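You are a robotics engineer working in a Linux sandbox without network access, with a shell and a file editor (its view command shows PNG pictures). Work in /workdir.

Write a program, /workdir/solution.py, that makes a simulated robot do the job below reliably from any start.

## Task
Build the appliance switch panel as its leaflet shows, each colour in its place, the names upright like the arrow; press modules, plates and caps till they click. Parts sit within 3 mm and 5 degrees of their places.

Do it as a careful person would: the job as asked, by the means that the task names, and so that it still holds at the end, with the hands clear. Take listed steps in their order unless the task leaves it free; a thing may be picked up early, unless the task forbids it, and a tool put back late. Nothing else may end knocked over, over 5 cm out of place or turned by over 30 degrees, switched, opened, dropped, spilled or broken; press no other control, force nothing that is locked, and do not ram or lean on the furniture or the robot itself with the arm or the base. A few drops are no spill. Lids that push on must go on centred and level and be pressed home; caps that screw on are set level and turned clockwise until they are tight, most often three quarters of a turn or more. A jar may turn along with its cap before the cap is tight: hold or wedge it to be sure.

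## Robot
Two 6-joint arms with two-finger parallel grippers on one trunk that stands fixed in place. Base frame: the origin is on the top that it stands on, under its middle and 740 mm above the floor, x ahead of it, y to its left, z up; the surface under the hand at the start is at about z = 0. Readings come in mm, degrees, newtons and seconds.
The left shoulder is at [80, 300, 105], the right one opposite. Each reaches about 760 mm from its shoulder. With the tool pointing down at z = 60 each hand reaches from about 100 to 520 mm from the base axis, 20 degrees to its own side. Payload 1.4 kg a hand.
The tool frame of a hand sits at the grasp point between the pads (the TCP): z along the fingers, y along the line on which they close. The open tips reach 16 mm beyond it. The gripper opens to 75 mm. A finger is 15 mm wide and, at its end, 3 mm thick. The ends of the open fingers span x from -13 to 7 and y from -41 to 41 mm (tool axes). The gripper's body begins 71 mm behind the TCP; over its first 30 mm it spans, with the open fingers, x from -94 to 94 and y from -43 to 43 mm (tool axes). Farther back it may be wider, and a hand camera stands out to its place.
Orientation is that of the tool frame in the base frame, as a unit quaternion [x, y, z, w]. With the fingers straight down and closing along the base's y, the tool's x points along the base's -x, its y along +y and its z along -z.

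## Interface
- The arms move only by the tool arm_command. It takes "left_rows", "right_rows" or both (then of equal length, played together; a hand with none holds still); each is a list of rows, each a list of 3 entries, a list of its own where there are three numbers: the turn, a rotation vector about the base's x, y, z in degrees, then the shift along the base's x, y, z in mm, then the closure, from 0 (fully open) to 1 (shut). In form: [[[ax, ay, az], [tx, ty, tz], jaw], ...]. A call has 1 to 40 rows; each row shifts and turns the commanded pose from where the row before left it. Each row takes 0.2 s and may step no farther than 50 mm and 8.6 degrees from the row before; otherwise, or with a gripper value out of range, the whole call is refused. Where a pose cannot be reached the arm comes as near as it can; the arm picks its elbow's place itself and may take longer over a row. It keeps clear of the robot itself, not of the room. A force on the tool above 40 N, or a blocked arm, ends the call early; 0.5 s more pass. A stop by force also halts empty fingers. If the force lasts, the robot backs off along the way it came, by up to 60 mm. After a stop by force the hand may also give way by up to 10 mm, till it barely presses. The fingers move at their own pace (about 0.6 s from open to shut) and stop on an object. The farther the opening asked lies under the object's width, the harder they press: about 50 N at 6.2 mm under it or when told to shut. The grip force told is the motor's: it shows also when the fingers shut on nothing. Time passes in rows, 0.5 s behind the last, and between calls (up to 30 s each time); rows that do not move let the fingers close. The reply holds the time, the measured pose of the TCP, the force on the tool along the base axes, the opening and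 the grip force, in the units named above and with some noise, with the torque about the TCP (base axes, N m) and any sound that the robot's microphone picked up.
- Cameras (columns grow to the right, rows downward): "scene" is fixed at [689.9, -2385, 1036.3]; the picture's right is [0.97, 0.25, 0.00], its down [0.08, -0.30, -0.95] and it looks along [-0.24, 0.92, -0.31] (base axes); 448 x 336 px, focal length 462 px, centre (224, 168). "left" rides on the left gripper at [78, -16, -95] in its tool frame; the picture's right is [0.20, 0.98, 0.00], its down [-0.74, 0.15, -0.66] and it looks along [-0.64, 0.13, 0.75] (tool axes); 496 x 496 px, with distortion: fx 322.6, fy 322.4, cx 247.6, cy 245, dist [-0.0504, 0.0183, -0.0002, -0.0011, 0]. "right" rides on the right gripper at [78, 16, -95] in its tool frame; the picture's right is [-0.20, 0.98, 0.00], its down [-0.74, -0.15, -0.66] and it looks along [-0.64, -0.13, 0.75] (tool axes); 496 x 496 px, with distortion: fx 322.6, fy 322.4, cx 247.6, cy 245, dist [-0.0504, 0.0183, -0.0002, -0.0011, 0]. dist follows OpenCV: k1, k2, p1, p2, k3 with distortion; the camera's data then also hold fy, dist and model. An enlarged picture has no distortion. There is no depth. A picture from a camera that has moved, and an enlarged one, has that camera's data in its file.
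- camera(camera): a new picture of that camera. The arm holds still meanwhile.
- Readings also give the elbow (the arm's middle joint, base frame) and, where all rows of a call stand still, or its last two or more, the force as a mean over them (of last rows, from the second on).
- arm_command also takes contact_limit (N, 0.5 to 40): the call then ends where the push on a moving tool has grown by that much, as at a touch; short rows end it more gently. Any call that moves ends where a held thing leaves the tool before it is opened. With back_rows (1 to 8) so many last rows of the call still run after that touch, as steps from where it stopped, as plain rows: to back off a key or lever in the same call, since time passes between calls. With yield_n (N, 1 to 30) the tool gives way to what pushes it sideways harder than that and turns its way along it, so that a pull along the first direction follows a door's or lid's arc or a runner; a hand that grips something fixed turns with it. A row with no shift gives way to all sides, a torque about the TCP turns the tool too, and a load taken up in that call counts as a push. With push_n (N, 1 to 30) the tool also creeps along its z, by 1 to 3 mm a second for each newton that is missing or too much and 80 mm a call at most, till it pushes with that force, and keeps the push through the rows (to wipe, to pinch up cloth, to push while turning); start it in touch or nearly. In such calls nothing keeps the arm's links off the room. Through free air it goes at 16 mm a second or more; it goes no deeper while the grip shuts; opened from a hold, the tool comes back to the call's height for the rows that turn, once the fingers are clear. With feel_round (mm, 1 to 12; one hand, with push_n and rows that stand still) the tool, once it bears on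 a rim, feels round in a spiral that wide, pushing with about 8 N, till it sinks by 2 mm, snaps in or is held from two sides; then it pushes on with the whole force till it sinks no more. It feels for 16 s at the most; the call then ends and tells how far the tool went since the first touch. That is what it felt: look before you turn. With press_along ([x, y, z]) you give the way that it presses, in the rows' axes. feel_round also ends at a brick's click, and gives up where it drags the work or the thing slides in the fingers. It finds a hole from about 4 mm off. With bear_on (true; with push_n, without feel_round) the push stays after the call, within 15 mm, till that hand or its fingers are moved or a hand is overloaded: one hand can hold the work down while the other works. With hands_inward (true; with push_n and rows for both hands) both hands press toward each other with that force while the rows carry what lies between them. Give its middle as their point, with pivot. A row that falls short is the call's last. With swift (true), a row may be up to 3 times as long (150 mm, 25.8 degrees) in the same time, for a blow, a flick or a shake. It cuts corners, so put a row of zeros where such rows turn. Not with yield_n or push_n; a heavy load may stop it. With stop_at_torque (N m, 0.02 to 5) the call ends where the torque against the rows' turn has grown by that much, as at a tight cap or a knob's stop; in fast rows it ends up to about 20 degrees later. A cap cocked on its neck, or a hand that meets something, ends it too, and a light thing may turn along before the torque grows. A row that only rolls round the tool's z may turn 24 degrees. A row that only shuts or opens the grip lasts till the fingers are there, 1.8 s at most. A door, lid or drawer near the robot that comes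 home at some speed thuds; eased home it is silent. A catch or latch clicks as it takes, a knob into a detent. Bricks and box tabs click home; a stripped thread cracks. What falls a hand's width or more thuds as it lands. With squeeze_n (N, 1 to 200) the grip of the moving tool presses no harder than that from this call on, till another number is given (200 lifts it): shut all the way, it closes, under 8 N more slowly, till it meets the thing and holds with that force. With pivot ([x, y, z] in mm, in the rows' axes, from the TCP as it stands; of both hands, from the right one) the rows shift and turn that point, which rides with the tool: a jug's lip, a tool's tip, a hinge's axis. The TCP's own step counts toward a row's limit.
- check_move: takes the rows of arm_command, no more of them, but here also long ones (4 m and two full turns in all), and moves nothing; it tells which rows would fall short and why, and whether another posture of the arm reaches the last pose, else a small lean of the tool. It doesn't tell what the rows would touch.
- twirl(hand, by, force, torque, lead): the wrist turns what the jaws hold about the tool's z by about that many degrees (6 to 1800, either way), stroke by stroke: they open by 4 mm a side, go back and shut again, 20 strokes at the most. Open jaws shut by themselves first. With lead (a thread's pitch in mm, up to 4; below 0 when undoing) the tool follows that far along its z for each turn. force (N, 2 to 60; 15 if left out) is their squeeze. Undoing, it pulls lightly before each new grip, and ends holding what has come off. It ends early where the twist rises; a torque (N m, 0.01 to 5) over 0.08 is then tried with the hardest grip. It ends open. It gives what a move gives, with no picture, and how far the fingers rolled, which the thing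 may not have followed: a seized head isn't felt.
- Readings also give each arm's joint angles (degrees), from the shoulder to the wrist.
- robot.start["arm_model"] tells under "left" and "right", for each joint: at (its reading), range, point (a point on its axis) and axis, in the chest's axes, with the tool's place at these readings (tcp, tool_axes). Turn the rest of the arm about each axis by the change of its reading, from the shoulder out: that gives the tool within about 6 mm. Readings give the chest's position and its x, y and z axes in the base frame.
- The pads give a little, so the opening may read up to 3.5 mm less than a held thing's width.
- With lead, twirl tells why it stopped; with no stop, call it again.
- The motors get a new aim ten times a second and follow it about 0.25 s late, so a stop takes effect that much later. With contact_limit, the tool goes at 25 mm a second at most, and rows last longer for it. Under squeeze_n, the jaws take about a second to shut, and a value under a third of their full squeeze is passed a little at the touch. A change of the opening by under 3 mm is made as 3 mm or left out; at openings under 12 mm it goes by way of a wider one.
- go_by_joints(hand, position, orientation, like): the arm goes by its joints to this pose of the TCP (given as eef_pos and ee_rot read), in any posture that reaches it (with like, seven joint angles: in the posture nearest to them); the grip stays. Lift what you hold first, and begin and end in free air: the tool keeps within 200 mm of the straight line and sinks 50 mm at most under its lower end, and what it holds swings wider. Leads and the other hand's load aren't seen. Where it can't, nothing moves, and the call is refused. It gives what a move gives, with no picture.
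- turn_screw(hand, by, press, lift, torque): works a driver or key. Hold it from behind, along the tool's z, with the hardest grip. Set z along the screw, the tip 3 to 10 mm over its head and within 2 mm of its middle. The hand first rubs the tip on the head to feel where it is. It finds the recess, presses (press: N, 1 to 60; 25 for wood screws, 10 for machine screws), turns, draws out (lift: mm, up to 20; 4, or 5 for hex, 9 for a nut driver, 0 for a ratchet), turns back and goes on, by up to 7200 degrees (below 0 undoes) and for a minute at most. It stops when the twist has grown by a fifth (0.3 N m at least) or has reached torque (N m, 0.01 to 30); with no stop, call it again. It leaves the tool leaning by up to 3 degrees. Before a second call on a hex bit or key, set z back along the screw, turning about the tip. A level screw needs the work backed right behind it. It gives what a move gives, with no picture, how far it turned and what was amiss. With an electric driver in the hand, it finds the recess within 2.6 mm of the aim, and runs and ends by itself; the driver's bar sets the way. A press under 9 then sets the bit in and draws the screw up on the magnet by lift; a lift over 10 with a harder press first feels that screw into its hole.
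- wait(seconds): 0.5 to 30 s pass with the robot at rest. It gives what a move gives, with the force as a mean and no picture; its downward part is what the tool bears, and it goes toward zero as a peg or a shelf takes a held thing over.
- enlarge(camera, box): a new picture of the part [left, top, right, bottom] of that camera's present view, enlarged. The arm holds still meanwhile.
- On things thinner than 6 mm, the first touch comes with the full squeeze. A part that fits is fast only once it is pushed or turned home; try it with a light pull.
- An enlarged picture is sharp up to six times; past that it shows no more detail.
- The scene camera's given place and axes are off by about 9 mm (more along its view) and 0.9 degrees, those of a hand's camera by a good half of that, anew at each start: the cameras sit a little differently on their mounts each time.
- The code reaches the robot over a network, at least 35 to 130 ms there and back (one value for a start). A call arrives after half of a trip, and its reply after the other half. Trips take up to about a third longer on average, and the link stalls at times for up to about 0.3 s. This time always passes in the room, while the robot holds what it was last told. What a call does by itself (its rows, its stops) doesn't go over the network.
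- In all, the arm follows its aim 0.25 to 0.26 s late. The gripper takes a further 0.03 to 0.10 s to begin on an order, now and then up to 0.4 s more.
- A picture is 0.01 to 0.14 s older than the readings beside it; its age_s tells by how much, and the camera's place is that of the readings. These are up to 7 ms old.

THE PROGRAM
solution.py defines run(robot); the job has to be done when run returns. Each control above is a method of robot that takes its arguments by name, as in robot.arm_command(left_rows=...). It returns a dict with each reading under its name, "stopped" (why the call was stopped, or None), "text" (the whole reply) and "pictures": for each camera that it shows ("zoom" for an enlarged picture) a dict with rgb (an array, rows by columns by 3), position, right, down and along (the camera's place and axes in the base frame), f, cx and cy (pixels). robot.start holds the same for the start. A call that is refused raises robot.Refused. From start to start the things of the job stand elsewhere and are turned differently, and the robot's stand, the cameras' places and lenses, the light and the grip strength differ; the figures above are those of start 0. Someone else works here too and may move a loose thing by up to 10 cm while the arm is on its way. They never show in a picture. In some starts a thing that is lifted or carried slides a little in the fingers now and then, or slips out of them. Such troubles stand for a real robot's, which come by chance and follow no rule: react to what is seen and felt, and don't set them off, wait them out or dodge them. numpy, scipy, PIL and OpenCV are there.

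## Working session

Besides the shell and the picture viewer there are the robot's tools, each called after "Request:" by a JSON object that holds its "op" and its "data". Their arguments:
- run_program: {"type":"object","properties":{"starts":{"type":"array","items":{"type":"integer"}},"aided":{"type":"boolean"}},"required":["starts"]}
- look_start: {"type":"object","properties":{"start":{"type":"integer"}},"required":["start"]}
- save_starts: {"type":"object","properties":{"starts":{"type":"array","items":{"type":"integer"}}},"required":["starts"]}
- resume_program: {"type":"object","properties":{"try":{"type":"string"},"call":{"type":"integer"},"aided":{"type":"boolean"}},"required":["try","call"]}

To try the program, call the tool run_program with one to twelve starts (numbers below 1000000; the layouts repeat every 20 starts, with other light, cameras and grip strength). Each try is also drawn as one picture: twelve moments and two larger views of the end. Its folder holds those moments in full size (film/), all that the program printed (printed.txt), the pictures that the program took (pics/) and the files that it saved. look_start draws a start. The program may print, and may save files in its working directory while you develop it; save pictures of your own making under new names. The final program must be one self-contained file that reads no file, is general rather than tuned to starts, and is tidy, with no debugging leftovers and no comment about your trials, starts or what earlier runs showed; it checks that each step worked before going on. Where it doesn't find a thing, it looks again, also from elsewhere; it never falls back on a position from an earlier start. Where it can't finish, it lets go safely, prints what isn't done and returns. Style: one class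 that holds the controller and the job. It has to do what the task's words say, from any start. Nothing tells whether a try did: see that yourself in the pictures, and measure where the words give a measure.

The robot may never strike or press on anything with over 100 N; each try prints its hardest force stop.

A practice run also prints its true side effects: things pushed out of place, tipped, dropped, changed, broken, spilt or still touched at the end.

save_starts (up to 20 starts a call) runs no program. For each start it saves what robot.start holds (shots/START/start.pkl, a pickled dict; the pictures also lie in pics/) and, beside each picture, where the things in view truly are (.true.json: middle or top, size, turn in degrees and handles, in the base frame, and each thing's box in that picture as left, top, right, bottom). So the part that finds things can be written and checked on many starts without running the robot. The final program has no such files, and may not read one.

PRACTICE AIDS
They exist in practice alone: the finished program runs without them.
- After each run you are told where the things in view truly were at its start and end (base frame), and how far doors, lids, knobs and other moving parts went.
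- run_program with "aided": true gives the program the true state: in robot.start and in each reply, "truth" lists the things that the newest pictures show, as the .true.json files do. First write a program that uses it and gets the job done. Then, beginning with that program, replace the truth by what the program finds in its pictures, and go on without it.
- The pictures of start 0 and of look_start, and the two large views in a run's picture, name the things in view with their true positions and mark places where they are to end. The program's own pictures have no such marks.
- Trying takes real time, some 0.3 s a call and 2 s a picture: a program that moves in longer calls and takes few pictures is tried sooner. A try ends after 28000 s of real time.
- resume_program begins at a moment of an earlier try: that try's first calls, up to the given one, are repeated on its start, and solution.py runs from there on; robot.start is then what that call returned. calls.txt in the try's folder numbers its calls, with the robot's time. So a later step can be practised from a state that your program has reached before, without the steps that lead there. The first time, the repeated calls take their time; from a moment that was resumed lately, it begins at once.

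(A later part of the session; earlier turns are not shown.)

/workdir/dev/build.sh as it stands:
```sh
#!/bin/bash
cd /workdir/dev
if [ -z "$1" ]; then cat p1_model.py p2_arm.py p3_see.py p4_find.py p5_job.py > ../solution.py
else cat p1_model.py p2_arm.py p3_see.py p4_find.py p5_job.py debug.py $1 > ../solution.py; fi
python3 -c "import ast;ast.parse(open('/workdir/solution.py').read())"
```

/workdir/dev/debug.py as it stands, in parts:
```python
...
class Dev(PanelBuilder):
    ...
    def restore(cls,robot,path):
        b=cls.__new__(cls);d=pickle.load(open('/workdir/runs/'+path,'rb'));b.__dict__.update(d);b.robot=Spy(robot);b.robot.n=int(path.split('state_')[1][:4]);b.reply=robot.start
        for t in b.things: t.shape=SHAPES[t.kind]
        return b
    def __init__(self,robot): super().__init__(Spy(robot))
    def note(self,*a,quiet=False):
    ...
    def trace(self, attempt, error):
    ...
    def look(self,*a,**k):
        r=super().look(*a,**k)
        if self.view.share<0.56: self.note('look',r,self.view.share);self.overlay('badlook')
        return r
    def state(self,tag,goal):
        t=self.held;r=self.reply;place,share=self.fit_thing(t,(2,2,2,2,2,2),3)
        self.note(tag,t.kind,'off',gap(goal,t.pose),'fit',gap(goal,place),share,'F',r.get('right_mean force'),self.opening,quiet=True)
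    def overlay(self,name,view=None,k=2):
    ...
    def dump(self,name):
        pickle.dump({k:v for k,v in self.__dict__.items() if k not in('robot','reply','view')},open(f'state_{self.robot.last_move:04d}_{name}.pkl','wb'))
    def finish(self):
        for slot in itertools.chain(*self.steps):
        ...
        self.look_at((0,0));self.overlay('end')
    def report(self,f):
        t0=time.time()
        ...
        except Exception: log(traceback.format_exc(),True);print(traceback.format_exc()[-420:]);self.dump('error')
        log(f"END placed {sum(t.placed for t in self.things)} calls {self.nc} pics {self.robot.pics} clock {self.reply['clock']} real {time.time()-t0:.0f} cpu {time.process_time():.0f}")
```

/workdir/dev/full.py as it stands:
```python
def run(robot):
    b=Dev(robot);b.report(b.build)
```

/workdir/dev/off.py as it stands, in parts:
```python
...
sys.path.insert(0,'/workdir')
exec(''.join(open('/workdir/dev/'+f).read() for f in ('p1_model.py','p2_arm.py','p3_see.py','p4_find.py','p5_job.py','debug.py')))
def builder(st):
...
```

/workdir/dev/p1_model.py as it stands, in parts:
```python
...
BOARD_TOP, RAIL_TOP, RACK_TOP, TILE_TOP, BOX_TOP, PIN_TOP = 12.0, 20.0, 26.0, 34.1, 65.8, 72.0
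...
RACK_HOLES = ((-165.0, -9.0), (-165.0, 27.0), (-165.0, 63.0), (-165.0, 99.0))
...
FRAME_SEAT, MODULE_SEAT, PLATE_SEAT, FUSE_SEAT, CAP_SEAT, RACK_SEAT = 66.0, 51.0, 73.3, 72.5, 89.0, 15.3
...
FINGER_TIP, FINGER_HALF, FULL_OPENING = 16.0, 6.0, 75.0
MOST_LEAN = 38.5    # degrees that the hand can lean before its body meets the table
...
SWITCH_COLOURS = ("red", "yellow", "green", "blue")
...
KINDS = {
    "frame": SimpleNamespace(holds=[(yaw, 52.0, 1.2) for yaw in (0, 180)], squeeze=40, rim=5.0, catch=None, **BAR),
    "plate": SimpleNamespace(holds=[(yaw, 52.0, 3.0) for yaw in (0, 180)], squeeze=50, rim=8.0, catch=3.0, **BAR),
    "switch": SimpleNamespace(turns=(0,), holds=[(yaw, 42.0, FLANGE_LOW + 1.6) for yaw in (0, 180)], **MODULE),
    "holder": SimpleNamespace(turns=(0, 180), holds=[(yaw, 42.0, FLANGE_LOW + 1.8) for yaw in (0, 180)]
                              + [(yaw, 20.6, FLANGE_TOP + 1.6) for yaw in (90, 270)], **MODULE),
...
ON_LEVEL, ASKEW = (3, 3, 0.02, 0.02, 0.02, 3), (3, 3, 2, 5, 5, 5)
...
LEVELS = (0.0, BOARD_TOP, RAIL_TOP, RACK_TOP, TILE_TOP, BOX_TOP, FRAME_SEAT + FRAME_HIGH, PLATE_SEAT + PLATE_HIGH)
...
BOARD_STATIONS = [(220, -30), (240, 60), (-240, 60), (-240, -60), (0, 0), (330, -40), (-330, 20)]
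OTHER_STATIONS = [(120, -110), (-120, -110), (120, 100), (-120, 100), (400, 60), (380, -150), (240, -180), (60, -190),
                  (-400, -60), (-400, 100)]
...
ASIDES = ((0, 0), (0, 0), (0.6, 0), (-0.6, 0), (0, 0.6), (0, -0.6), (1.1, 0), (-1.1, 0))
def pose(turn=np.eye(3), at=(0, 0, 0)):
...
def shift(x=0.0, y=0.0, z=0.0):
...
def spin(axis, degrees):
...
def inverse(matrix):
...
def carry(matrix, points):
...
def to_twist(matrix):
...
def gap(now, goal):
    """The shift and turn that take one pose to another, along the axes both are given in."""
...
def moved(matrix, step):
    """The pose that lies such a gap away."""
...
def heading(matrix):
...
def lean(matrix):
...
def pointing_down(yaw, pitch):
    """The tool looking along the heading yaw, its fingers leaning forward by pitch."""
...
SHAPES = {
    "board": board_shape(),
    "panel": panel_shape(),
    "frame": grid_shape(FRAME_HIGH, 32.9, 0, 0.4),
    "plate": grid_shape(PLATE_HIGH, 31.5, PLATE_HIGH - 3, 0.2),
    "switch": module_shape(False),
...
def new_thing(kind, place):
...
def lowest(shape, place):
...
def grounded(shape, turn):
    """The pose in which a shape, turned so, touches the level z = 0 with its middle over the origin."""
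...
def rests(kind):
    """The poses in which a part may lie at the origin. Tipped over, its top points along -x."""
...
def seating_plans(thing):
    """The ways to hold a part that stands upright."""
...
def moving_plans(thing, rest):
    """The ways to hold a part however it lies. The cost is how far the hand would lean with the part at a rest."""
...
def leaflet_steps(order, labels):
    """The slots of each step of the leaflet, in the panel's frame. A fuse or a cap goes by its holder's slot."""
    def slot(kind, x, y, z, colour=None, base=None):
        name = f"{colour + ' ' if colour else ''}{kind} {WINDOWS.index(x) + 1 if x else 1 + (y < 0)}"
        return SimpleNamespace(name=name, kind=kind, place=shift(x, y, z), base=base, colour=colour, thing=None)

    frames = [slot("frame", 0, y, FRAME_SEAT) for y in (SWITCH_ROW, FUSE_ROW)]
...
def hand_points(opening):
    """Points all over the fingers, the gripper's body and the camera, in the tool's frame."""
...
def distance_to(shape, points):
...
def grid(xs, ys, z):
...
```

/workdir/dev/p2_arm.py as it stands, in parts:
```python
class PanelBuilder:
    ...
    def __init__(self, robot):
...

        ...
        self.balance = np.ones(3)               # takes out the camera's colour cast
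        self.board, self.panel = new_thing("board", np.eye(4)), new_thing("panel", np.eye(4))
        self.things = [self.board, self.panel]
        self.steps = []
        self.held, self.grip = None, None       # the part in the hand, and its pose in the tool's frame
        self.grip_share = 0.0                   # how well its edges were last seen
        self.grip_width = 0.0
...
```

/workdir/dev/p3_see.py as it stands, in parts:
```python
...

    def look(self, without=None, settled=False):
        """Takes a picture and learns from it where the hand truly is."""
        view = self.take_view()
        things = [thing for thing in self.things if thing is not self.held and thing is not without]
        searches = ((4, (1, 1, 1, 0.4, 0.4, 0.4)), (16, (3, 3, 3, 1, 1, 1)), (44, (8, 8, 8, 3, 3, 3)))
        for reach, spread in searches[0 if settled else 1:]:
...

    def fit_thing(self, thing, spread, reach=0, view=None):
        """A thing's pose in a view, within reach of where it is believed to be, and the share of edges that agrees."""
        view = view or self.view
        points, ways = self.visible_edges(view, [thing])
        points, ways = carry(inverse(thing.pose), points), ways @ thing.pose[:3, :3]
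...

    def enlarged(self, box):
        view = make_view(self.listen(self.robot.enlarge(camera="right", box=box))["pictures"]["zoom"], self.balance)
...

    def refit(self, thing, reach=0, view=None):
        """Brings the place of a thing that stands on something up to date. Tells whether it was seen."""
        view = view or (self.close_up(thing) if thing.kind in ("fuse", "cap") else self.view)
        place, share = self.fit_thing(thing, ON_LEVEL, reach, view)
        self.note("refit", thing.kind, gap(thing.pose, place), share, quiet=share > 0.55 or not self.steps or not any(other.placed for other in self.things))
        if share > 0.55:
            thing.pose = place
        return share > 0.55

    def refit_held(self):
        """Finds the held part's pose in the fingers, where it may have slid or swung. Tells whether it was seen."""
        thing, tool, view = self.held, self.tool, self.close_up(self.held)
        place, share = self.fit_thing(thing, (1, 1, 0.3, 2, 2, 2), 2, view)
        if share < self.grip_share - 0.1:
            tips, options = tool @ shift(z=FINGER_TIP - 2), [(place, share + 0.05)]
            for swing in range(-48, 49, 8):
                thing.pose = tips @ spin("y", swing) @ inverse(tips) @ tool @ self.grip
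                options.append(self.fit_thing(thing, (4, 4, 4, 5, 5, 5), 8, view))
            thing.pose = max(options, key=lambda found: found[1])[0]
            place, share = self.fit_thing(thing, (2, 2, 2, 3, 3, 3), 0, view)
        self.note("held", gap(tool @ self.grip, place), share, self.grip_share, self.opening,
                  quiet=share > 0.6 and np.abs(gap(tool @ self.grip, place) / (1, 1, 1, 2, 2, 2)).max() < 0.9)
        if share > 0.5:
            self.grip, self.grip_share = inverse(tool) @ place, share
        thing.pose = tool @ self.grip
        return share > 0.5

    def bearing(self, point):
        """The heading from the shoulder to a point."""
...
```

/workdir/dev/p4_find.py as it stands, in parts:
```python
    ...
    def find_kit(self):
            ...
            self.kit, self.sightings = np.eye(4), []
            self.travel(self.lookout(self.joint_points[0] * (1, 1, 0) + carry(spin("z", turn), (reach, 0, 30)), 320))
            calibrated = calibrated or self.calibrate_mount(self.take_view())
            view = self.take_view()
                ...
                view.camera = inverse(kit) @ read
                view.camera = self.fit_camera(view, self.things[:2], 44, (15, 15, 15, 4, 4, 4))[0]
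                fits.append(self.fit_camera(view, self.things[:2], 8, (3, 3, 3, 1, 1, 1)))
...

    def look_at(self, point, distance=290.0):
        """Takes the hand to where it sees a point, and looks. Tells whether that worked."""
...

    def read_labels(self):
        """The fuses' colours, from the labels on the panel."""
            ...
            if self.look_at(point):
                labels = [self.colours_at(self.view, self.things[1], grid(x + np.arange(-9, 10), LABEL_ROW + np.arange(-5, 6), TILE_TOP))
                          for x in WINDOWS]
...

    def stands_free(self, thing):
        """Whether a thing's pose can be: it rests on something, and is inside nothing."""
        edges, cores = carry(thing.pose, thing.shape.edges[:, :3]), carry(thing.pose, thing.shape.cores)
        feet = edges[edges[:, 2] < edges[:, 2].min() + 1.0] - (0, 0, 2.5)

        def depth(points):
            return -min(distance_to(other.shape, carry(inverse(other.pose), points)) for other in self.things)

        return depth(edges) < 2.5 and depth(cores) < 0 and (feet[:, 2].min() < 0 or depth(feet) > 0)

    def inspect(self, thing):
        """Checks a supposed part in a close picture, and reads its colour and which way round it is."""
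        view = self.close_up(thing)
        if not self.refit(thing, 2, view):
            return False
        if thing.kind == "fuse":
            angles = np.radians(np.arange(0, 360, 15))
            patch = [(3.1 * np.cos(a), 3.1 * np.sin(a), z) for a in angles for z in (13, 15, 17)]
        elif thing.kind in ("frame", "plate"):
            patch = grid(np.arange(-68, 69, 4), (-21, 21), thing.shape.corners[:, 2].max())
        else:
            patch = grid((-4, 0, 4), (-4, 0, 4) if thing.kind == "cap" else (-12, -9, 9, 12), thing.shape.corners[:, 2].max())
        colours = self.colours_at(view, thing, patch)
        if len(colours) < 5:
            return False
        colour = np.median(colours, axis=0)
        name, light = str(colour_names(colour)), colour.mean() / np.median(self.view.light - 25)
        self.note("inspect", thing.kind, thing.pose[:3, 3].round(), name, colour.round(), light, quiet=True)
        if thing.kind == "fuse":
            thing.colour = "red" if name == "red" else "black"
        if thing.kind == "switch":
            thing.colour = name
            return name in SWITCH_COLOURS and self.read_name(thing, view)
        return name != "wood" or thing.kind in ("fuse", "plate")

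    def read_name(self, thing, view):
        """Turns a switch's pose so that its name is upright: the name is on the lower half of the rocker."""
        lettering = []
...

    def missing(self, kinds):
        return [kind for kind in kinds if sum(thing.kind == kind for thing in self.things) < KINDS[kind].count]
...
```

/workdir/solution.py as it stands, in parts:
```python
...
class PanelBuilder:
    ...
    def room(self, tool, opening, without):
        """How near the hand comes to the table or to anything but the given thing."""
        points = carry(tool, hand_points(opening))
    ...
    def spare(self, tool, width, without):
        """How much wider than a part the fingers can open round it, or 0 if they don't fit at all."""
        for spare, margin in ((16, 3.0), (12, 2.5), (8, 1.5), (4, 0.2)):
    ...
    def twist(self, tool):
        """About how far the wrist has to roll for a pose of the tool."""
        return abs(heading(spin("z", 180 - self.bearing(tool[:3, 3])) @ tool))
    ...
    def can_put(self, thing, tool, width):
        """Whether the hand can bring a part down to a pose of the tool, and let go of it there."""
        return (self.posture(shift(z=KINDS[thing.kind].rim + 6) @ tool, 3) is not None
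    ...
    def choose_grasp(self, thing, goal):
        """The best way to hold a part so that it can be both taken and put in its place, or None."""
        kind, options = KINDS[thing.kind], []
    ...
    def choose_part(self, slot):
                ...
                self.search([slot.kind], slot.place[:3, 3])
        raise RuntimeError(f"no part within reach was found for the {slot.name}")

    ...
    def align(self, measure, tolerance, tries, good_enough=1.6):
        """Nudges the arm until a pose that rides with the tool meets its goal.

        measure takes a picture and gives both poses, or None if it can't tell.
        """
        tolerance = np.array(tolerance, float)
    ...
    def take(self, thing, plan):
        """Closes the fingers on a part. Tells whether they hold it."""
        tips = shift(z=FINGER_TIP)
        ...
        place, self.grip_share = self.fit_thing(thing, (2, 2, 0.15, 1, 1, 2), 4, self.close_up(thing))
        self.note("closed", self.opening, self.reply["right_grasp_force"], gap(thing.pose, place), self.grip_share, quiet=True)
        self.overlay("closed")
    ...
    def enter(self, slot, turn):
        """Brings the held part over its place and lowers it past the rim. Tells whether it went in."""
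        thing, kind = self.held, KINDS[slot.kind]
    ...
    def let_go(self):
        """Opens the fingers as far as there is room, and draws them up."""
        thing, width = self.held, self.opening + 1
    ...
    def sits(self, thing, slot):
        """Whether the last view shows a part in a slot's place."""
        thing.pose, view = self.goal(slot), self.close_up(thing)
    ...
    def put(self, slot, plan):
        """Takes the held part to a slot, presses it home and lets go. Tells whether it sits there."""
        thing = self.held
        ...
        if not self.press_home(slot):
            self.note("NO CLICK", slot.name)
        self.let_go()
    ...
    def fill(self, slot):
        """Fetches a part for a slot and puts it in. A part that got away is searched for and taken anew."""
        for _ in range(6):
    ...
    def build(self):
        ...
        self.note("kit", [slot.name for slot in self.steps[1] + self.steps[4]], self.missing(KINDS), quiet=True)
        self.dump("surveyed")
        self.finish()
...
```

```bash
cd /workdir/dev; python3 - <<'E'
s=open('p3_see.py').read()
s=s.replace('''    def look(self, without=None, settled=False):
        """Takes a picture and learns from it where the hand truly is."""
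        view = self.take_view()
        things = [thing for thing in self.things if thing is not self.held and thing is not without]
''','''    def look(self, without=(), settled=False):
        """Takes a picture and learns from it where the hand truly is. Tells whether that worked."""
        view = self.take_view()
        things = [thing for thing in self.things if not any(thing is other for other in (self.held, *without))]
''')
a=s.index('        view = view or self.view\n        points, ways = self.visible_edges(view, [thing])');b=s.index('    def enlarged(')
s=s[:a]+'''        view, origin = view or self.view, thing.pose[:3, 3]
        points, ways = self.visible_edges(view, [thing])
        expected = inverse(view.camera) @ shift(*origin)
        if reach:
            pixels = min(60, round(reach * view.focal[0] / max(expected[2, 3], 50)))
            fitted, share = fit_from_afar(view, points - origin, ways, expected, spread, pixels)
        else:
            fitted, share = fit_edges(view, points - origin, ways, expected, expected, spread, (4, 3, 2, 2))
        return view.camera @ fitted @ shift(*-origin) @ thing.pose, share * min(1.0, len(points) / 40)

'''+s[b:]
a=s.index('    def refit(');b=s.index('    def bearing(')
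s=s[:a]+'''    def refit(self, thing, reach=0, view=None):
        """Brings the place of a thing that rests on something up to date. Tells whether it was seen."""
        view = view or (self.close_up(thing) if thing.kind in ("fuse", "cap") or thing.spread is ASKEW else self.view)
        place, share = self.fit_thing(thing, thing.spread, reach, view)
        self.note("refit", thing.kind, gap(thing.pose, place), share, quiet=True)
        if share > 0.55:
            thing.pose = place
        return share > 0.55

    def refit_held(self):
        """Finds the held part's pose in the fingers, where it may have slid or swung. Tells whether it was seen."""
        thing, tool, view = self.held, self.tool, self.close_up(self.held)
        place, share = self.fit_thing(thing, (1, 1, 0.3, 2, 2, 2), 2, view)
        if share < self.grip_share - 0.1:
            options = [(place, share + 0.05)]
            for swing in range(-80, 81, 8):
                thing.pose = self.swung(tool, swing)
                options.append(self.fit_thing(thing, (4, 4, 4, 5, 5, 5), 8, view if abs(swing) < 20 else self.view))
            thing.pose = max(options, key=lambda found: found[1])[0]
            place, share = self.fit_thing(thing, (2, 2, 2, 3, 3, 3), 1, self.close_up(thing))
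        self.note("held", gap(tool @ self.grip, place), share, self.grip_share, self.opening, quiet=share > 0.6 and np.abs(gap(tool @ self.grip, place) / (1, 1, 1, 2, 2, 2)).max() < 1.5)
        if share > 0.5:
            self.grip, self.grip_share = inverse(tool) @ place, share
        thing.pose = tool @ self.grip
        return share > 0.4

'''+s[b:]
open('p3_see.py','w').write(s)

s=open('p4_find.py').read()
s=s.replace('''            self.travel(self.lookout(self.joint_points[0] * (1, 1, 0) + carry(spin("z", turn), (reach, 0, 30)), 320))
''','''            tool = self.lookout(self.joint_points[0] * (1, 1, 0) + carry(spin("z", turn), (reach, 0, 30)), 320)
            if tool is None or not self.travel(tool):
                continue
''')
s=s.replace('self.things[:2]','self.things').replace('self.things[1]','self.panel')
a=s.index('    def look_at(');b=s.index('    def read_labels(')
s=s[:a]+'''    def look_at(self, point, without=(), turn=0.0):
        """Takes the hand to where it sees a point, and looks. Tells whether that worked."""
        tool = self.lookout((*point[:2], 20.0), 290.0, turn)
        return tool is not None and self.can_reach(self.posture(tool)) and self.travel(tool) and self.look(without)

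    def move_panel(self, place):
        step = place @ inverse(self.panel.pose)
        for thing in self.things:
            if thing.on_panel:
                thing.pose = step @ thing.pose

    def find_panel(self):
        """Looks whether the panel has been shifted on the board, and if so where to."""
        before = self.panel.pose
        for aside in (0, 120, -120):
            if not self.look_at(before[:2, 3] + (aside, 0), [thing for thing in self.things if thing.on_panel]):
                continue
            stances = [spin("z", heading(before) + yaw) for yaw in range(-45, 46, 3)]
            fits = [self.fit_thing(self.panel, ON_LEVEL, 3)]
            for place, _ in scan(self.view, self.panel.shape, stances, before[:2, 3], 110, 4) if fits[0][1] < 0.65 else ():
                self.move_panel(place)
                fits.append(self.fit_thing(self.panel, ON_LEVEL, 4))
            place, share = max(fits, key=lambda found: found[1])
            self.note("panel", gap(before, place), share, quiet=share > 0.6 and np.abs(gap(before, place)).max() < 1)
            self.move_panel(place if share > 0.55 and np.abs(gap(before, place)).max() > 1 else before)
            if share > 0.55:
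                return

'''+s[b:]
a=s.index('    def stands_free(');b=s.index('    def read_name(')
s=s[:a]+'''    def stands_free(self, thing):
        """Whether a thing's pose can be: it rests on something, and is inside nothing."""
        edges, cores = carry(thing.pose, thing.shape.edges[:, :3]), carry(thing.pose, thing.shape.cores)
        feet = edges[edges[:, 2] < edges[:, 2].min() + 1.0] - (0, 0, 5.0 if thing.spread is ASKEW else 2.5)

        def depth(points):
            return -min(distance_to(other.shape, carry(inverse(other.pose), points)) for other in self.things)

        return depth(edges) < 2.5 and depth(cores) < 0 and (feet[:, 2].min() < 0 or depth(feet) > 0)

    def inspect(self, thing):
        """Checks a supposed part in a close picture, and reads its colour and which way round it is."""
        view, top = self.close_up(thing), thing.shape.corners[:, 2].max()
        if not self.refit(thing, 2, view):
            return False
        angles = np.radians(np.arange(0, 360, 15))
        if thing.kind in ("fuse", "cap"):
            radius, heights = (3.0, (11, 13, 15, 17)) if thing.kind == "fuse" else (7.5, (4, 8, 12))
            patch = [(radius * np.cos(a), radius * np.sin(a), z) for a in angles for z in heights]
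        elif thing.kind in ("frame", "plate"):
            patch = grid(np.arange(-68, 69, 4), (-21, 21), top)
        else:
            patch = np.vstack([grid((-4, 0, 4), (-12, -9, 9, 12), top), grid((-10.5, 10.5), (-8, 0, 8), 35.5),
                               grid((-6, 0, 6), (-15, 15), 35.5)])
        colours = self.colours_at(view, thing, patch)
        if len(colours) < 3:
            return lean(thing.pose) > 150
        name = str(colour_names(np.median(colours, axis=0)))
        self.note("inspect", thing.kind, to_twist(thing.pose).round(), name, np.median(colours, axis=0).round(), np.median(colours) / np.median(self.view.light - 25), quiet=True)
        if thing.kind == "fuse":
            thing.colour = "red" if name == "red" else "black"
        elif thing.kind == "switch" and lean(thing.pose) < 20:
            thing.colour = name
            return name in SWITCH_COLOURS and self.read_name(thing, view)
        return thing.kind in ("fuse", "switch") or name == "grey"

'''+s[b:]
a=s.index('    def missing(')
s=s[:a]+'''    def missing(self):
        return [name for name, kind in KINDS.items() if sum(thing.kind == name for thing in self.things) < kind.count]

    def loose_parts(self):
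        return [thing for thing in self.things if thing.kind in KINDS and not thing.on_panel]

    def forget(self, thing):
        self.things = [other for other in self.things if other is not thing]

    def standing_places(self, kind, centre, strayed):
        """The poses round a point at which the last view may show a part. A stray one may lie anyhow."""
        lying = rests(kind) if strayed else [] if kind == "fuse" else [np.eye(4)]
        stances = []
        for rest in lying:
            step = 4 if kind in ("frame", "plate") else 10 if lean(rest) % 180 or kind in ("switch", "holder") else 360
            span = 180 if kind == "fuse" or not lean(rest) % 180 else 360
            stances += [spin("z", self.bearing(centre) - 90 + yaw) @ rest for yaw in range(0, span, step)]
        for level in LEVELS if strayed else (BOARD_TOP, RAIL_TOP) if stances else ():
            for place, _ in scan(self.view, SHAPES[kind], [shift(z=level) @ stance for stance in stances], centre, 170, 8):
                yield place

    def seated_places(self, kind):
        """The poses that a part may have in a hole of the rack or in an open slot."""
        places = [shift(*hole, RACK_SEAT) for hole in RACK_HOLES] if kind == "fuse" else []
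        for slot in next((step for step in self.steps if not all(slot.thing for slot in step)), ()):
            if slot.kind == kind and slot.tried and not slot.thing:
                places += [shift(z=height) @ self.goal(slot) for height in {0.0, KINDS[kind].catch or 0.0}]
        return places

    def sight(self, centre, strayed):
        """Adds the missing parts that the last view shows round a point."""
        found = []
        for kind in self.missing():
            for place in self.seated_places(kind):
                thing = new_thing(kind, place)
                if np.linalg.norm(place[:2, 3] - centre) < 140:
                    found.append((max(0.5, self.fit_thing(thing, ON_LEVEL, 2)[1]) + 0.1, thing, True))
            for place in self.standing_places(kind, centre, strayed):
                thing = new_thing(kind, place)
                thing.pose, share = self.fit_thing(thing, ON_LEVEL, 3)
                if strayed and share > 0.3:
                    place, better = self.fit_thing(thing, ASKEW, 3)
                    if better > share + 0.1:
                        thing.pose, thing.spread, share = place, ASKEW, better - 0.1
                if share > 0.5 and self.stands_free(thing):
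                    self.note("seen", kind, to_twist(thing.pose).round(), share, thing.spread is ASKEW, quiet=True)
                    found.append((share, thing, False))
        for _, thing, seated in sorted(found, key=lambda entry: -entry[0]):
            taken = any(np.linalg.norm(other.pose[:3, 3] - thing.pose[:3, 3]) < 8 for other in self.loose_parts())
            if thing.kind in self.missing() and not taken and (seated or self.stands_free(thing)) and self.inspect(thing):
                self.things.insert(0 if strayed else len(self.things), thing)
                self.note("found", thing.kind, thing.colour, to_twist(thing.pose).round(), thing.spread is ASKEW, quiet=not strayed)
                self.overlay("found")

    def review(self):
        """Forgets the loose parts that should be plain in the last view and aren't there."""
        for thing in self.loose_parts():
            if thing.kind != "fuse" and self.in_sight(self.view, carry(thing.pose, thing.shape.corners), (), 380).mean() > 0.6:
                share = self.fit_thing(thing, thing.spread, 3)[1]
                self.note("review", thing.kind, thing.pose[:2, 3].round(), share, quiet=share > 0.5)
                if share < 0.35:
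                    self.forget(thing)

    def survey(self):
        for centre in BOARD_STATIONS:
            if self.missing() and self.look_at(centre):
                self.overlay("search")
                self.sight(centre, False)

    def search(self, near):
        """Looks for the missing parts from two sides round a point, then all over the board and round it."""
        self.rise()
        self.set_opening(FULL_OPENING)
        self.find_panel()
        stations = sorted(BOARD_STATIONS + OTHER_STATIONS, key=lambda point: np.linalg.norm(near[:2] - point))
        turn = next(self.search_turns)
        for centre, turn in [(near[:2], turn), (near[:2], turn + 60)] + [(centre, 0) for centre in stations]:
            if self.missing() and self.look_at(centre, (), turn):
                self.overlay("search")
                self.review()
                self.sight(centre, True)
'''
open('p4_find.py','w').write(s)
s=open('p2_arm.py').read()
s=s.replace('''        self.steps = []
''','''        self.steps = []
        self.search_turns = itertools.cycle((0, -60, 30, -90))     # each search begins from another side
''')
open('p2_arm.py','w').write(s)
s=open('p1_model.py').read()
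s=s.replace('base=base, colour=colour, thing=None)','base=base, colour=colour,\n                               tried=False, thing=None)')
open('p1_model.py','w').write(s)
E
cat > p5_job.py <<'E'
    # ------------------------------------------------------------------ planning

    def room(self, tool, opening, without):
        """How near the hand comes to the table or to anything but the given thing."""
        points = carry(tool, hand_points(opening))
        return min([points[:, 2].min()] + [distance_to(thing.shape, carry(inverse(thing.pose), points))
                                           for thing in self.things if thing is not without])

    def spare(self, tool, width, without):
        """How much wider than a part the fingers can open round it, or 0 if they don't fit at all."""
        for spare, margin in ((16, 3.0), (12, 2.5), (8, 1.5), (4, 0.2)):
            if self.room(tool, width + spare, without) > 0.1 and self.room(shift(z=3) @ tool, width + spare, without) > margin:
                return spare
        return 0

    def twist(self, tool):
        """About how far the wrist has to roll for a pose of the tool."""
        return abs(heading(spin("z", 180 - self.bearing(tool[:3, 3])) @ tool))

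    def goal(self, slot):
        """Where a slot's part belongs, given where the panel or its holder has come to sit."""
        return (slot.base.thing.pose @ inverse(slot.base.place) if slot.base else self.panel.pose) @ slot.place

    def release_height(self, thing, tool, width):
        """How far above a pose of the tool the fingers have room to let a part go, or None."""
        for height in (1.5, 5.0, 8.0) if thing.kind == "fuse" else (1.5,):
            if self.room(shift(z=height) @ tool, width + 3, thing) > 0.2:
                return height
        return None

    def can_put(self, thing, tool, width):
        """Whether the hand can bring a part down to a pose of the tool, and let go of it there."""
        return (self.posture(shift(z=KINDS[thing.kind].rim + 6) @ tool, 3) is not None
                and self.release_height(thing, tool, width) is not None)

    def can_take(self, thing, plan):
        """Whether the hand can get at a part in a plan's way. Notes in the plan how wide it may open."""
        tool = thing.pose @ plan.grasp
        taking = self.posture(tool, 4)
        if taking is None or self.posture(shift(z=12) @ tool, 2) is None:
            return False
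        plan.spare = self.spare(tool, plan.width, thing)
        return plan.spare > 0 and self.can_reach(taking + (0, 0, 2, 2, 0, 0))

    def plan_seating(self, thing, goal):
        """The best way to hold a part so that it can be both taken and put in its place, or None."""
        if lean(thing.pose) < 20:
            plans = seating_plans(thing)
        else:
            plans = [plan for plan in moving_plans(thing, np.eye(4)) if thing.kind == "fuse" and plan.cost < 56]
        options = []
        for plan, turn in itertools.product(plans, KINDS[thing.kind].turns):
            place = goal @ spin("z", turn)
            cost = (plan.cost + 0.08 * (self.twist(thing.pose @ plan.grasp) + self.twist(place @ plan.grasp))
                    + 0.3 * abs(heading(inverse(thing.pose) @ place)) * (lean(thing.pose) < 20))
            options.append((cost, plan, turn))
        barred = set()
        for _, plan, turn in sorted(options, key=lambda option: option[0]):
            if id(plan) not in barred and self.can_put(thing, goal @ spin("z", turn) @ plan.grasp, plan.width):
                if self.can_take(thing, plan):
                    plan.turn = turn
                    return plan
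                barred.add(id(plan))
        return None

    def plan_moving(self, thing, most=180.0):
        """The way to hold a part that lets the hand turn it the farthest toward its best rest, or None."""
        plans = [plan for plan in moving_plans(thing, rests(thing.kind)[0]) if plan.cost < most]
        plans.sort(key=lambda plan: plan.cost + 0.03 * self.twist(thing.pose @ plan.grasp))
        return next((plan for plan in plans if self.can_take(thing, plan)), None)

    def choose_part(self, slot):
        """A loose part for a slot and the way to hold it, or None. A part that lies on the panel goes first."""
        parts = [thing for thing in self.loose_parts() if thing.kind == slot.kind and thing.colour in (slot.colour, None)]
        parts = [thing for thing in parts if lowest(thing.shape, thing.pose) > TILE_TOP - 3] or parts
        for planner in (lambda thing: self.plan_seating(thing, self.goal(slot)), self.plan_moving):
            for thing in parts:
                plan = planner(thing)
                if plan:
                    return thing, plan
        return None

    def free_spots(self, thing, rest):
        """The poses in which a part could lie at a rest with room round it, those easiest to reach first."""
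        corners = carry(rest, thing.shape.corners)
        halo = grid(*(np.linspace(low - 14, high + 14, int((high - low) / 6) + 6)
                      for low, high in zip(corners.min(0)[:2], corners.max(0)[:2])), 3.0)
        shoulder, edge = carry(inverse(self.kit), self.joint_points[0]), self.board.shape.corners.max(0)[:2]
        spots = grid(range(-340, 341, 30), range(-205, 100, 40), 0)
        spots[(np.abs(spots[:, :2]) < edge).all(1), 2] = BOARD_TOP
        for spot in sorted(spots, key=lambda spot: abs(np.linalg.norm(spot - shoulder) - 380) - 8 * spot[2]):
            for yaw in sorted(range(0, 360, 30), key=lambda yaw: abs((yaw - self.bearing(spot) + 180) % 360 - 180)):
                place = shift(*spot) @ spin("z", yaw)
                points = carry(place, halo)
                borne = not spot[2] or (np.abs(points[:, :2]) < edge + 6).all()
                if borne and all(other is thing or distance_to(other.shape, carry(inverse(other.pose), points)) > 0
                                 for other in self.things):
                    yield place

    def ways_down(self):
        """The held part's rests that the hand can bring it near enough to, each with the pose to let go in."""
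        thing = self.held
        for rest in [*rests(thing.kind), grounded(thing.shape, pointing_down(0, 0) @ self.grip)]:
            for roll in (0, 180):
                turned = grounded(thing.shape, rest @ spin("z", roll))
                along = (turned @ inverse(self.grip))[:3, 2]
                excess, hinge = np.degrees(np.arccos(np.clip(-along[2], -1, 1))) - MOST_LEAN, np.cross(along, (0, 0, -1))
                if excess < (18 if KINDS[thing.kind].count > 2 else 0):
                    tip = max(0.0, excess) * hinge / max(np.linalg.norm(hinge), 1e-9)
                    place = grounded(thing.shape, moved(turned, np.r_[0, 0, 0, tip]))
                    low = carry(place @ inverse(self.grip), hand_points(self.opening))[:, 2].min()
                    if low > -4:
                        yield turned, shift(z=max(0.0, 0.8 - low)) @ place

    def choose_spot(self, slot=None):
        """Where and how to set the held part down: given a slot, so that it is better placed for that."""
        thing, held_at = self.held, self.held.pose
        for rest, release in self.ways_down():
            best, tried = np.allclose(rest[2, 2], rests(thing.kind)[0][2, 2]), 0
            for spot in self.free_spots(thing, rest):
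                tool = spot @ release @ inverse(self.grip)
                angles = self.posture(tool, 4)
                if (angles is None or self.posture(shift(z=20) @ tool, 3) is None or self.room(tool, self.opening + 12, thing) < 0.3
                        or self.room(shift(z=4) @ tool, self.opening + 12, thing) < 3 or not self.can_reach(angles)):
                    continue
                thing.pose, tried = spot @ rest, tried + 1
                useful = not slot or (self.plan_seating(thing, self.goal(slot)) if best else self.plan_moving(thing, 56))
                thing.pose = held_at
                if useful:
                    return spot @ release
                if tried > 24:
                    break
        return self.choose_spot() if slot else None

    # ------------------------------------------------------------------ handling

    def align(self, measure, tolerance, tries, good_enough=1.6):
        """Nudges the arm until a pose that rides with the tool meets its goal.

        measure takes a picture and gives both poses, or None if it can't tell.
        """
        tolerance = np.array(tolerance, float)
        for attempt in range(tries + 1):
            poses = measure(attempt > 0)
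            if poses is None:
                return False
            error = gap(*poses)
            self.trace(attempt, error)
            if np.abs(error / tolerance).max() < 1 + (good_enough - 1) * attempt / tries:
                return True
            if attempt < tries:
                self.nudge(poses[0][:3, 3], error, tolerance)
        return False

    def take(self, thing, plan):
        """Closes the fingers on a part. Tells whether they hold it."""
        tips = shift(z=FINGER_TIP)
        over = carry(thing.pose, thing.shape.corners)[:, 2].max() + 12 - (thing.pose @ plan.grasp @ tips)[2, 3]

        def measure(settled, rise):
            if not ((self.look([thing], settled) or self.look_by(thing)) and (settled or self.refit(thing, 6))):
                return None
            goal = shift(z=rise) @ thing.pose @ plan.grasp
            return self.tool @ tips, (self.tool_at(self.easy_posture(goal)) if rise else goal) @ tips

        self.rise()
        self.jaw = 1 - min(plan.width + plan.spare, FULL_OPENING) / FULL_OPENING
        if not self.travel(thing.pose @ plan.grasp) or measure(False, over) is None:
            return False
        self.straight(shift(z=over) @ thing.pose @ plan.grasp, 20.0)
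        side = min(2.0, plan.spare / 6)
        if not self.align(lambda settled: measure(settled, over), (side, side, 4, 2.5, 2.5, 2), 12):
            return False
        self.straight(shift(z=1.5) @ thing.pose @ plan.grasp, 8.0)
        if not self.align(lambda settled: measure(settled, 0), (1.2, 1.2, 0.8, 2, 2, 2), 16, 2.0):
            return False
        self.set_opening(0, squeeze_n=KINDS[thing.kind].squeeze)
        self.look([thing])
        spread = (2, 2, 0.15, 1, 1, 2) if lean(thing.pose) < 1 else (2, 2, 0.5, 3, 3, 3)
        place, self.grip_share = self.fit_thing(thing, spread, 4, self.close_up(thing))
        self.note("closed", self.opening, self.reply["right_grasp_force"], gap(thing.pose, place), self.grip_share, quiet=True)
        self.overlay("closed")
        if not -3.5 < self.opening - plan.width < 1.5 or self.grip_share < 0.5:
            self.set_opening(plan.width + plan.spare)
            return False
        thing.pose, self.held, self.grip, self.grip_width = place, thing, inverse(self.tool) @ place, self.opening
        self.clicked = False
        return True

    def check_fit(self, slot):
        """Looks at the held part and at its place. Tells whether both are seen, and about where they should be."""
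        expected = self.tool
        self.look()
        if not self.refit_held() or not (self.view.share > 0.55 or self.look()):
            return False
        if slot.base:
            holder = slot.base.thing
            holder.pose = self.goal(slot.base)
            place, share = self.fit_thing(holder, ON_LEVEL, 0, self.close_up(holder))
            self.note("holder", gap(holder.pose, place), share, quiet=True)
            if share > 0.55 and np.abs(gap(holder.pose, place)[:2]).max() < 1.5:
                holder.pose = place
        return self.view.share > 0.5 and np.abs(gap(expected, self.tool)[:3]).max() < 12

    def arrive(self, slot, turn):
        """Carries the held part to high above its slot. Tells whether the way down is clear."""
        self.straight(shift(z=16) @ self.tool, 4.0)
        for _ in range(2):
            if self.travel(self.goal(slot) @ spin("z", turn) @ inverse(self.grip)) and self.check_fit(slot):
                self.overlay("arrived")
                return True
            self.note("ASTRAY", slot.name, self.view.share)
            self.overlay("astray")
            self.find_panel()
        return False

    def enter(self, slot, turn, aside):
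        """Brings the held part over its place and lowers it past the rim. Tells whether it went in."""
        thing, kind = self.held, KINDS[slot.kind]

        def above(height):
            return shift(*aside, kind.rim + height) @ self.goal(slot) @ spin("z", turn)

        def measure(settled):
            if not self.look(settled=settled):
                return None
            landed = self.tool_at(self.lowered(thing.pose[:3, 3], thing.pose[2, 3] - above(0)[2, 3])) @ self.grip
            landed[2, 3] = thing.pose[2, 3]
            return landed, above(4)

        self.straight(above(6) @ inverse(self.grip), 10.0)
        if not self.check_fit(slot):
            return False
        self.align(measure, (1.5, 1.5, 1.5, 0.8, 0.8, max(0.8, kind.fit[5])), 6)
        for _ in range(3):
            if not self.align(measure, kind.fit, 30, 2.0):
                return False
            grip = self.grip
            self.refit_held()
            if np.abs(to_twist(inverse(grip) @ self.grip) / kind.fit).max() < 1.5:
                break
        self.overlay("hover")
        slot.tried = True
        self.sink(thing.pose[:3, 3], thing.pose[2, 3] - above(-6)[2, 3])
        self.look()
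        self.state("sunk", above(-kind.rim))
        if thing.pose[2, 3] > above(-2.5)[2, 3]:
            self.note("STALLED", slot.name, aside, thing.pose[2, 3] - slot.place[2, 3])
            self.overlay("stalled")
        return thing.pose[2, 3] < above(-2.5)[2, 3]

    def press_home(self, slot):
        """Lowers a part that has entered its place. One with a latch is pressed firmly; tells whether it clicked."""
        thing, kind = self.held, KINDS[slot.kind]
        height = thing.pose[2, 3] - slot.place[2, 3]
        if not kind.catch:
            release = self.release_height(thing, shift(z=-height) @ self.tool, self.opening + 1) or 1.5
            if height > release + 1.5:
                self.sink(thing.pose[:3, 3], height - release)
            return True
        if height > kind.catch + 3:
            self.straight(shift(z=kind.catch - 1 - height) @ self.tool, 3.0)
        for force in (8, 14, 20, 26, 32, 36, 40, 44):
            if force > 32 and self.clicked or not self.push(carry(self.tool, (0, 0, FINGER_TIP)), force):
                break
            self.note("push", force, self.clicked, self.reply.get("right_mean force"), gap(slot.place, self.tool @ self.grip), quiet=True)
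        if not self.clicked:
            self.note("NO CLICK", slot.name)
        return self.clicked

    def let_go(self):
        """Opens the fingers as far as there is room, and draws them up."""
        thing, width = self.held, self.opening + 1
        thing.pose, self.held = self.tool @ self.grip, None
        self.play([self.joints] * 2)
        self.set_opening(width + max(3.5, min(12, self.spare(shift(z=4) @ self.tool, width, thing))))
        self.sink(self.tool[:3, 3], -8)
        self.straight(shift(z=18) @ self.tool)

    def sits(self, thing, slot):
        """Whether the last view shows a part in a slot's place."""
        thing.pose = self.goal(slot)
        view = self.close_up(thing)
        place, share = self.fit_thing(thing, ON_LEVEL, 3, view)
        self.note("sits", slot.name, gap(thing.pose, place), share, quiet=share > 0.55 and np.abs(gap(thing.pose, place)[:3]).max() < 2)
        self.overlay("sits", view)
        return share > 0.5 and np.abs(gap(thing.pose, place)[:2]).max() < 3

    def put(self, slot, plan):
        """Takes the held part to a slot, presses it home and lets go. Tells whether it sits there."""
        thing, kind = self.held, KINDS[slot.kind]

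        def goes_home(aside):
            tool = self.goal(slot) @ spin("z", plan.turn) @ inverse(self.grip)
            return (abs(self.opening - plan.width) < 3.5 and self.can_put(thing, tool, plan.width)
                    and self.enter(slot, plan.turn, aside) and self.press_home(slot))

        off = gap(self.goal(slot) @ spin("z", plan.turn), thing.pose)
        if np.abs(off[:2]).max() < 3 and off[2] < kind.rim - 2.5 and np.abs(off[3:]).max() < 5:
            self.press_home(slot)
        elif not (self.arrive(slot, plan.turn) and any(goes_home(aside) for aside in ASIDES)):
            return False
        self.let_go()
        self.look([thing])
        return self.sits(thing, slot) or self.clicked

    def set_down(self, slot=None):
        """Stands the held part on a free spot, as upright as the hand can turn it."""
        thing = self.held
        self.straight(shift(z=16) @ self.tool, 4.0)
        self.rise()
        self.look()
        self.refit_held()
        place = self.choose_spot(slot)
        if place is None or not self.travel(place @ inverse(self.grip)):
            raise RuntimeError(f"there is no room to set a {thing.kind} down")
        self.note("SET DOWN", thing.kind, place[:3, 3].round(), heading(place), lean(place), 180 - lean(place @ inverse(self.grip)))
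        self.look()
        self.straight(shift(z=8) @ place @ inverse(self.grip))
        self.look()
        self.overlay("setdown")
        self.sink(thing.pose[:3, 3], thing.pose[2, 3] - place[2, 3] + 0.5)
        self.let_go()

    # ------------------------------------------------------------------ the job

    def try_part(self, slot, thing, plan):
        """Takes a part and seats it, or else sets it down for a better grip. Tells whether it is seated."""
        try:
            if self.take(thing, plan) and plan.turn is not None and self.put(slot, plan):
                return True
            if self.held:
                self.set_down(slot)
        except LookupError:
            self.note("SLIPPED", slot.name, (self.tool @ self.grip)[:3, 3].round())
            thing.pose, self.held = self.tool @ self.grip, None
        return False

    def fill(self, slot):
        """Fetches a part for a slot and puts it in. A part that got away is searched for and taken anew."""
        refusals = 0
        for _ in range(10):
            choice = self.choose_part(slot)
            if choice is None:
                refusals += 1
                if refusals > 2:
                    raise RuntimeError(f"no part within reach was found for the {slot.name}")
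                unfit = [thing for thing in self.loose_parts() if thing.kind == slot.kind]
            else:
                thing, plan = choice
                self.note("part", slot.name, to_twist(thing.pose).round(), to_twist(inverse(pointing_down(0, 0)) @ thing.pose @ plan.grasp).round(), plan.width, plan.spare, plan.turn, quiet=plan.turn is not None and lean(thing.pose) < 1)
                if self.try_part(slot, thing, plan):
                    slot.thing, thing.on_panel, thing.spread = thing, True, ON_LEVEL
                    self.dump("placed")
                    return
                unfit = [thing]
            self.note("AGAIN", slot.name, [thing.pose[:3, 3].round() for thing in unfit])
            for thing in unfit:
                self.forget(thing)
            self.dump("lost")
            self.search((unfit[0] if unfit else self.panel).pose[:3, 3])
        raise RuntimeError(f"the {slot.name} could not be seated")

    def prepare(self):
        """Finds the kit, reads the labels and the leaflet, and finds the parts."""
        self.find_kit()
        labels = self.read_labels()
        self.steps = leaflet_steps(self.read_leaflet(), labels)
        self.survey()
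        if self.missing():
            self.search(self.panel.pose[:3, 3])
        self.note("kit", [slot.name for slot in self.steps[1] + self.steps[4]], self.missing(), quiet=True)
        self.dump("surveyed")

    def build(self):
        for slot in itertools.chain(*self.steps):
            if not slot.thing:
                self.fill(slot)

    def check_result(self):
        """Looks at the parts that are on show. Gives the slots in which none was seen."""
        doubtful = [slot for slot in itertools.chain(*self.steps) if slot.kind in ("switch", "plate", "cap")]
        self.find_panel()
        for turn in (0, 45, -45):
            if doubtful and self.look_at(self.panel.pose[:3, 3], (), turn):
                self.overlay("end")
                doubtful = [slot for slot in doubtful if not self.sits(slot.thing, slot)]
        return doubtful

    def withdraw(self):
        """Sets down whatever the hand holds, and lifts it clear."""
        try:
            if self.held:
                self.set_down()
        except LookupError:
            self.held = None
        self.rise()

    def run(self):
        try:
            self.prepare()
            self.build()
            doubtful = self.check_result()
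            print("Not seen in place: " + ", ".join(slot.name for slot in doubtful) if doubtful else "The panel is built.")
        except (RuntimeError, self.robot.Refused) as trouble:
            open_slots = [slot.name for slot in itertools.chain(*self.steps) if not slot.thing]
            print(f"Stopped: {trouble}. Not done: {', '.join(open_slots) if self.steps else 'the whole panel'}.")
        try:
            self.withdraw()
        except (RuntimeError, self.robot.Refused) as trouble:
            print(f"The hand is not clear: {trouble}.")


def run(robot):
    PanelBuilder(robot).run()
E
python3 - <<'E'
s=open('p3_see.py').read()
s=s.replace('''    def fit_thing(self''','''    def look_by(self, thing):
        """Like look, by the last view of one thing alone: for where nothing else is in sight."""
        camera, share = self.fit_camera(self.view, [thing], 16, (3, 3, 3, 0.3, 0.3, 0.3))
        self.note("look by", thing.kind, share)
        if share > 0.55:
            self.view.camera = camera
            self.learn(camera @ inverse(self.mount))
        return share > 0.55

    def fit_thing(self''',1)
open('p3_see.py','w').write(s)
s=open('debug.py').read()
a=s.index('    def finish(self):');b=s.index('    def report(')
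s=s[:a]+s[b:]
s=s.replace("sum(t.placed for t in self.things)","sum(t.on_panel for t in self.things)-1")
s=s.replace('''        for t in b.things: t.shape=SHAPES[t.kind]
        return b''','''        b.patch()
        return b
    def patch(b):
        for t in b.things:
            t.shape=SHAPES[t.kind];t.spread=ASKEW if getattr(t,'spread',None)==ASKEW else ON_LEVEL
            if not hasattr(t,'on_panel'): t.on_panel=t.placed or t.kind=='panel'
        b.board,b.panel=[[t for t in b.things if t.kind==k][0] for k in('board','panel')]
        b.search_turns=itertools.cycle((0,-60,30,-90))
        for s in itertools.chain(*b.steps):
            s.tried=getattr(s,'tried',False)
            if s.kind not in('fuse','cap'): s.base=None
        for s in itertools.chain(*b.steps):
            if s.thing: s.thing.pose=b.goal(s)''')
s=s.replace("if k not in('robot','reply','view')}","if k not in('robot','reply','view','search_turns')}")
s=s.replace("if self.view.share<0.56: self.note('look',r,self.view.share);self.overlay('badlook')","if self.view.share<0.56: self.note('look',r,self.view.share,quiet=r and self.view.share>0.5);self.overlay('badlook')")
open('debug.py','w').write(s)
E
printf 'def run(robot):\n    b=Dev(robot);b.report(b.run)\n' > full.py
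cat > g9.py <<'E'
from off import *
import time
b=builder(14);b.can_reach=lambda a:True
b.steps=leaflet_steps(SWITCH_COLOURS,('red','black','red','black'))
for slot in itertools.chain(*b.steps):
    t0=time.time();t,p=b.choose_part(slot);print(slot.name,t.pose[:2,3],to_twist(inverse(pointing_down(0,0))@p.grasp).round(),p.spare,p.turn,round(time.time()-t0,1))
    t.pose=b.goal(slot);t.on_panel=True;slot.thing=t
E
python3 g9.py
```

```text
frame 1 [-285.    4.] [ -0.   0. -17.   0.   0.   0.] 16 0 0.0
frame 2 [-285.   90.] [ -0.   0. -17.   0.   0.   0.] 16 0 0.0
blue switch 4 [220. -85.] [ -0.   0. -40.   0.   0.   0.] 16 0 0.0
green switch 3 [340. -85.] [  7.   0. -41.   0. -25.   0.] 16 0 0.1
yellow switch 2 [160. -85.] [ -0.   0. -40.   0.   0.   0.] 16 0 0.0
red switch 1 [280. -85.] [  4.   0. -41.   0. -15.   0.] 16 0 0.1
holder 4 [-160.  -85.] [ -0.   0. -40.   0.   0.   0.] 16 0 0.0
holder 3 [-220.  -85.] [ -0.   0. -40.   0.   0.   0.] 16 0 0.0
holder 2 [-280.  -85.] [ -0.   0. -40.   0.   0.   0.] 16 0 0.0
holder 1 [-340.  -85.] [ -0.  -0. -48.  -0.   0. -90.] 16 0 0.0
plate 1 [285.   4.] [  5.   0. -20.   0. -20.   0.] 16 0 0.1
plate 2 [285.  90.] [  8.   0. -20.   0. -30.   0.] 16 0 0.1
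black fuse 4 [-165.   -9.] [ -0.  -0. -34.  -0.   0. -60.] 16 0 0.2
red fuse 3 [-165.   27.] [ -0.  -0. -34.  -0.   0. -60.] 16 0 0.2
black fuse 2 [-165.   99.] [ -0.  -0. -34.  -0.   0. -60.] 16 0 0.2
red fuse 1 [-165.   63.] [ -0.  -0. -34.  -0.   0. -60.] 16 0 0.2
cap 4 [163.4 -22. ] [ -0.  -0. -23.  -0.   0. -30.] 16 0 0.2
cap 3 [163.4  21. ] [ -0.  -0. -23.  -0.   0. -30.] 16 0 0.2
cap 2 [163.4  64. ] [  1.  -1. -23.  -1.  -5. -30.] 16 0 0.2
cap 1 [163.4 107. ] [ -0.  -3. -24.  -8.  -8. -90.] 16 0 0.4
```

```bash
cd /workdir/dev; python3 - <<'E'
s=open('p5_job.py').read()
s=s.replace('''        off = gap(self.goal(slot) @ spin("z", plan.turn), thing.pose)
        if np.abs(off[:2]).max() < 3 and off[2] < kind.rim - 2.5 and np.abs(off[3:]).max() < 5:
            self.press_home(slot)
''','''        offs = [np.abs(gap(self.goal(slot) @ spin("z", turn), thing.pose)) for turn in kind.turns]
        if any((off < (3, 3, kind.rim - 2.5, 5, 5, 20)).all() for off in offs):
            self.press_home(slot)       # it has fallen into its slot
''')
s=s.replace('''        slot.tried = True
''','')
s=s.replace('''                self.overlay("arrived")
''','''                self.overlay("arrived")
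                slot.tried = True
''')
open('p5_job.py','w').write(s)
E
cat > t7.py <<'E'
import os
class Drop(Dev):
    drops={}
    def arrive(self,slot,turn):
        d=self.drops.pop(slot.name,None)
        if d is None: return super().arrive(slot,turn)
        h,dx,dy,ax,ang=d
        self.straight(shift(z=16)@self.tool,4.)
        self.straight(shift(z=h-16)@self.tool,25.)
        if ang or dx or dy:
            t=shift(dx,dy,0)@self.tool@shift(z=16)@spin(ax,ang)@shift(z=-16)
            self.straight(t)
        t=self.held;self.held=None;self.set_opening(self.opening+14);self.play([self.joints]*5);self.held=t
        raise LookupError
    def overlay(self,name,view=None,k=2):
        super().overlay(name,view,k)
        if name in('found','search'):
            v=self.view
            if self.steps and self.steps[0][0].thing: pickle.dump(dict(rgb=v.rgb,focal=v.focal,centre=v.centre,read=v.read,camera=v.camera,bal=self.balance,mount=self.mount,kit=self.kit,opening=self.opening,things=[(t.kind,t.pose,t.on_panel) for t in self.things]),open(f'v{self.nc:04d}_{name}.pkl','wb'))
    def go(self,names):
        self.prepare()
        for slot in itertools.chain(*self.steps):
            if slot.name in names:
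                try: self.fill(slot)
                except RuntimeError as e:
                    self.note('FAILED',e);self.withdraw()
        self.look_at((0,0));self.overlay('end')
def run(robot):
    b=Drop(robot);n=int(os.getcwd().split('start')[-1].split('/')[0])%4 if 'start' in os.getcwd() else 0
    print(os.getcwd())
    b.drops={0:{'blue switch 4':(50,0,0,'y',0),'holder 4':(50,0,0,'y',0),'black fuse 4':(50,0,0,'y',0),'cap 4':(50,0,0,'y',0)},
             1:{'blue switch 4':(60,0,-10,'y',48),'black fuse 4':(50,25,0,'y',20),'cap 4':(50,0,0,'y',50)},
             2:{'holder 4':(70,0,0,'x',50),'black fuse 4':(50,-25,0,'x',20),'cap 4':(90,-10,-30,'x',55)},
             3:{'frame 2':(70,25,0,'y',15),'holder 4':(70,0,0,'y',55),'black fuse 4':(90,90,0,'y',10)}}[n]
    b.report(lambda:b.go(['frame 1','frame 2','blue switch 4','holder 4','black fuse 4','cap 4']))
E
./build.sh t7.py
```

```text
(no output)
```

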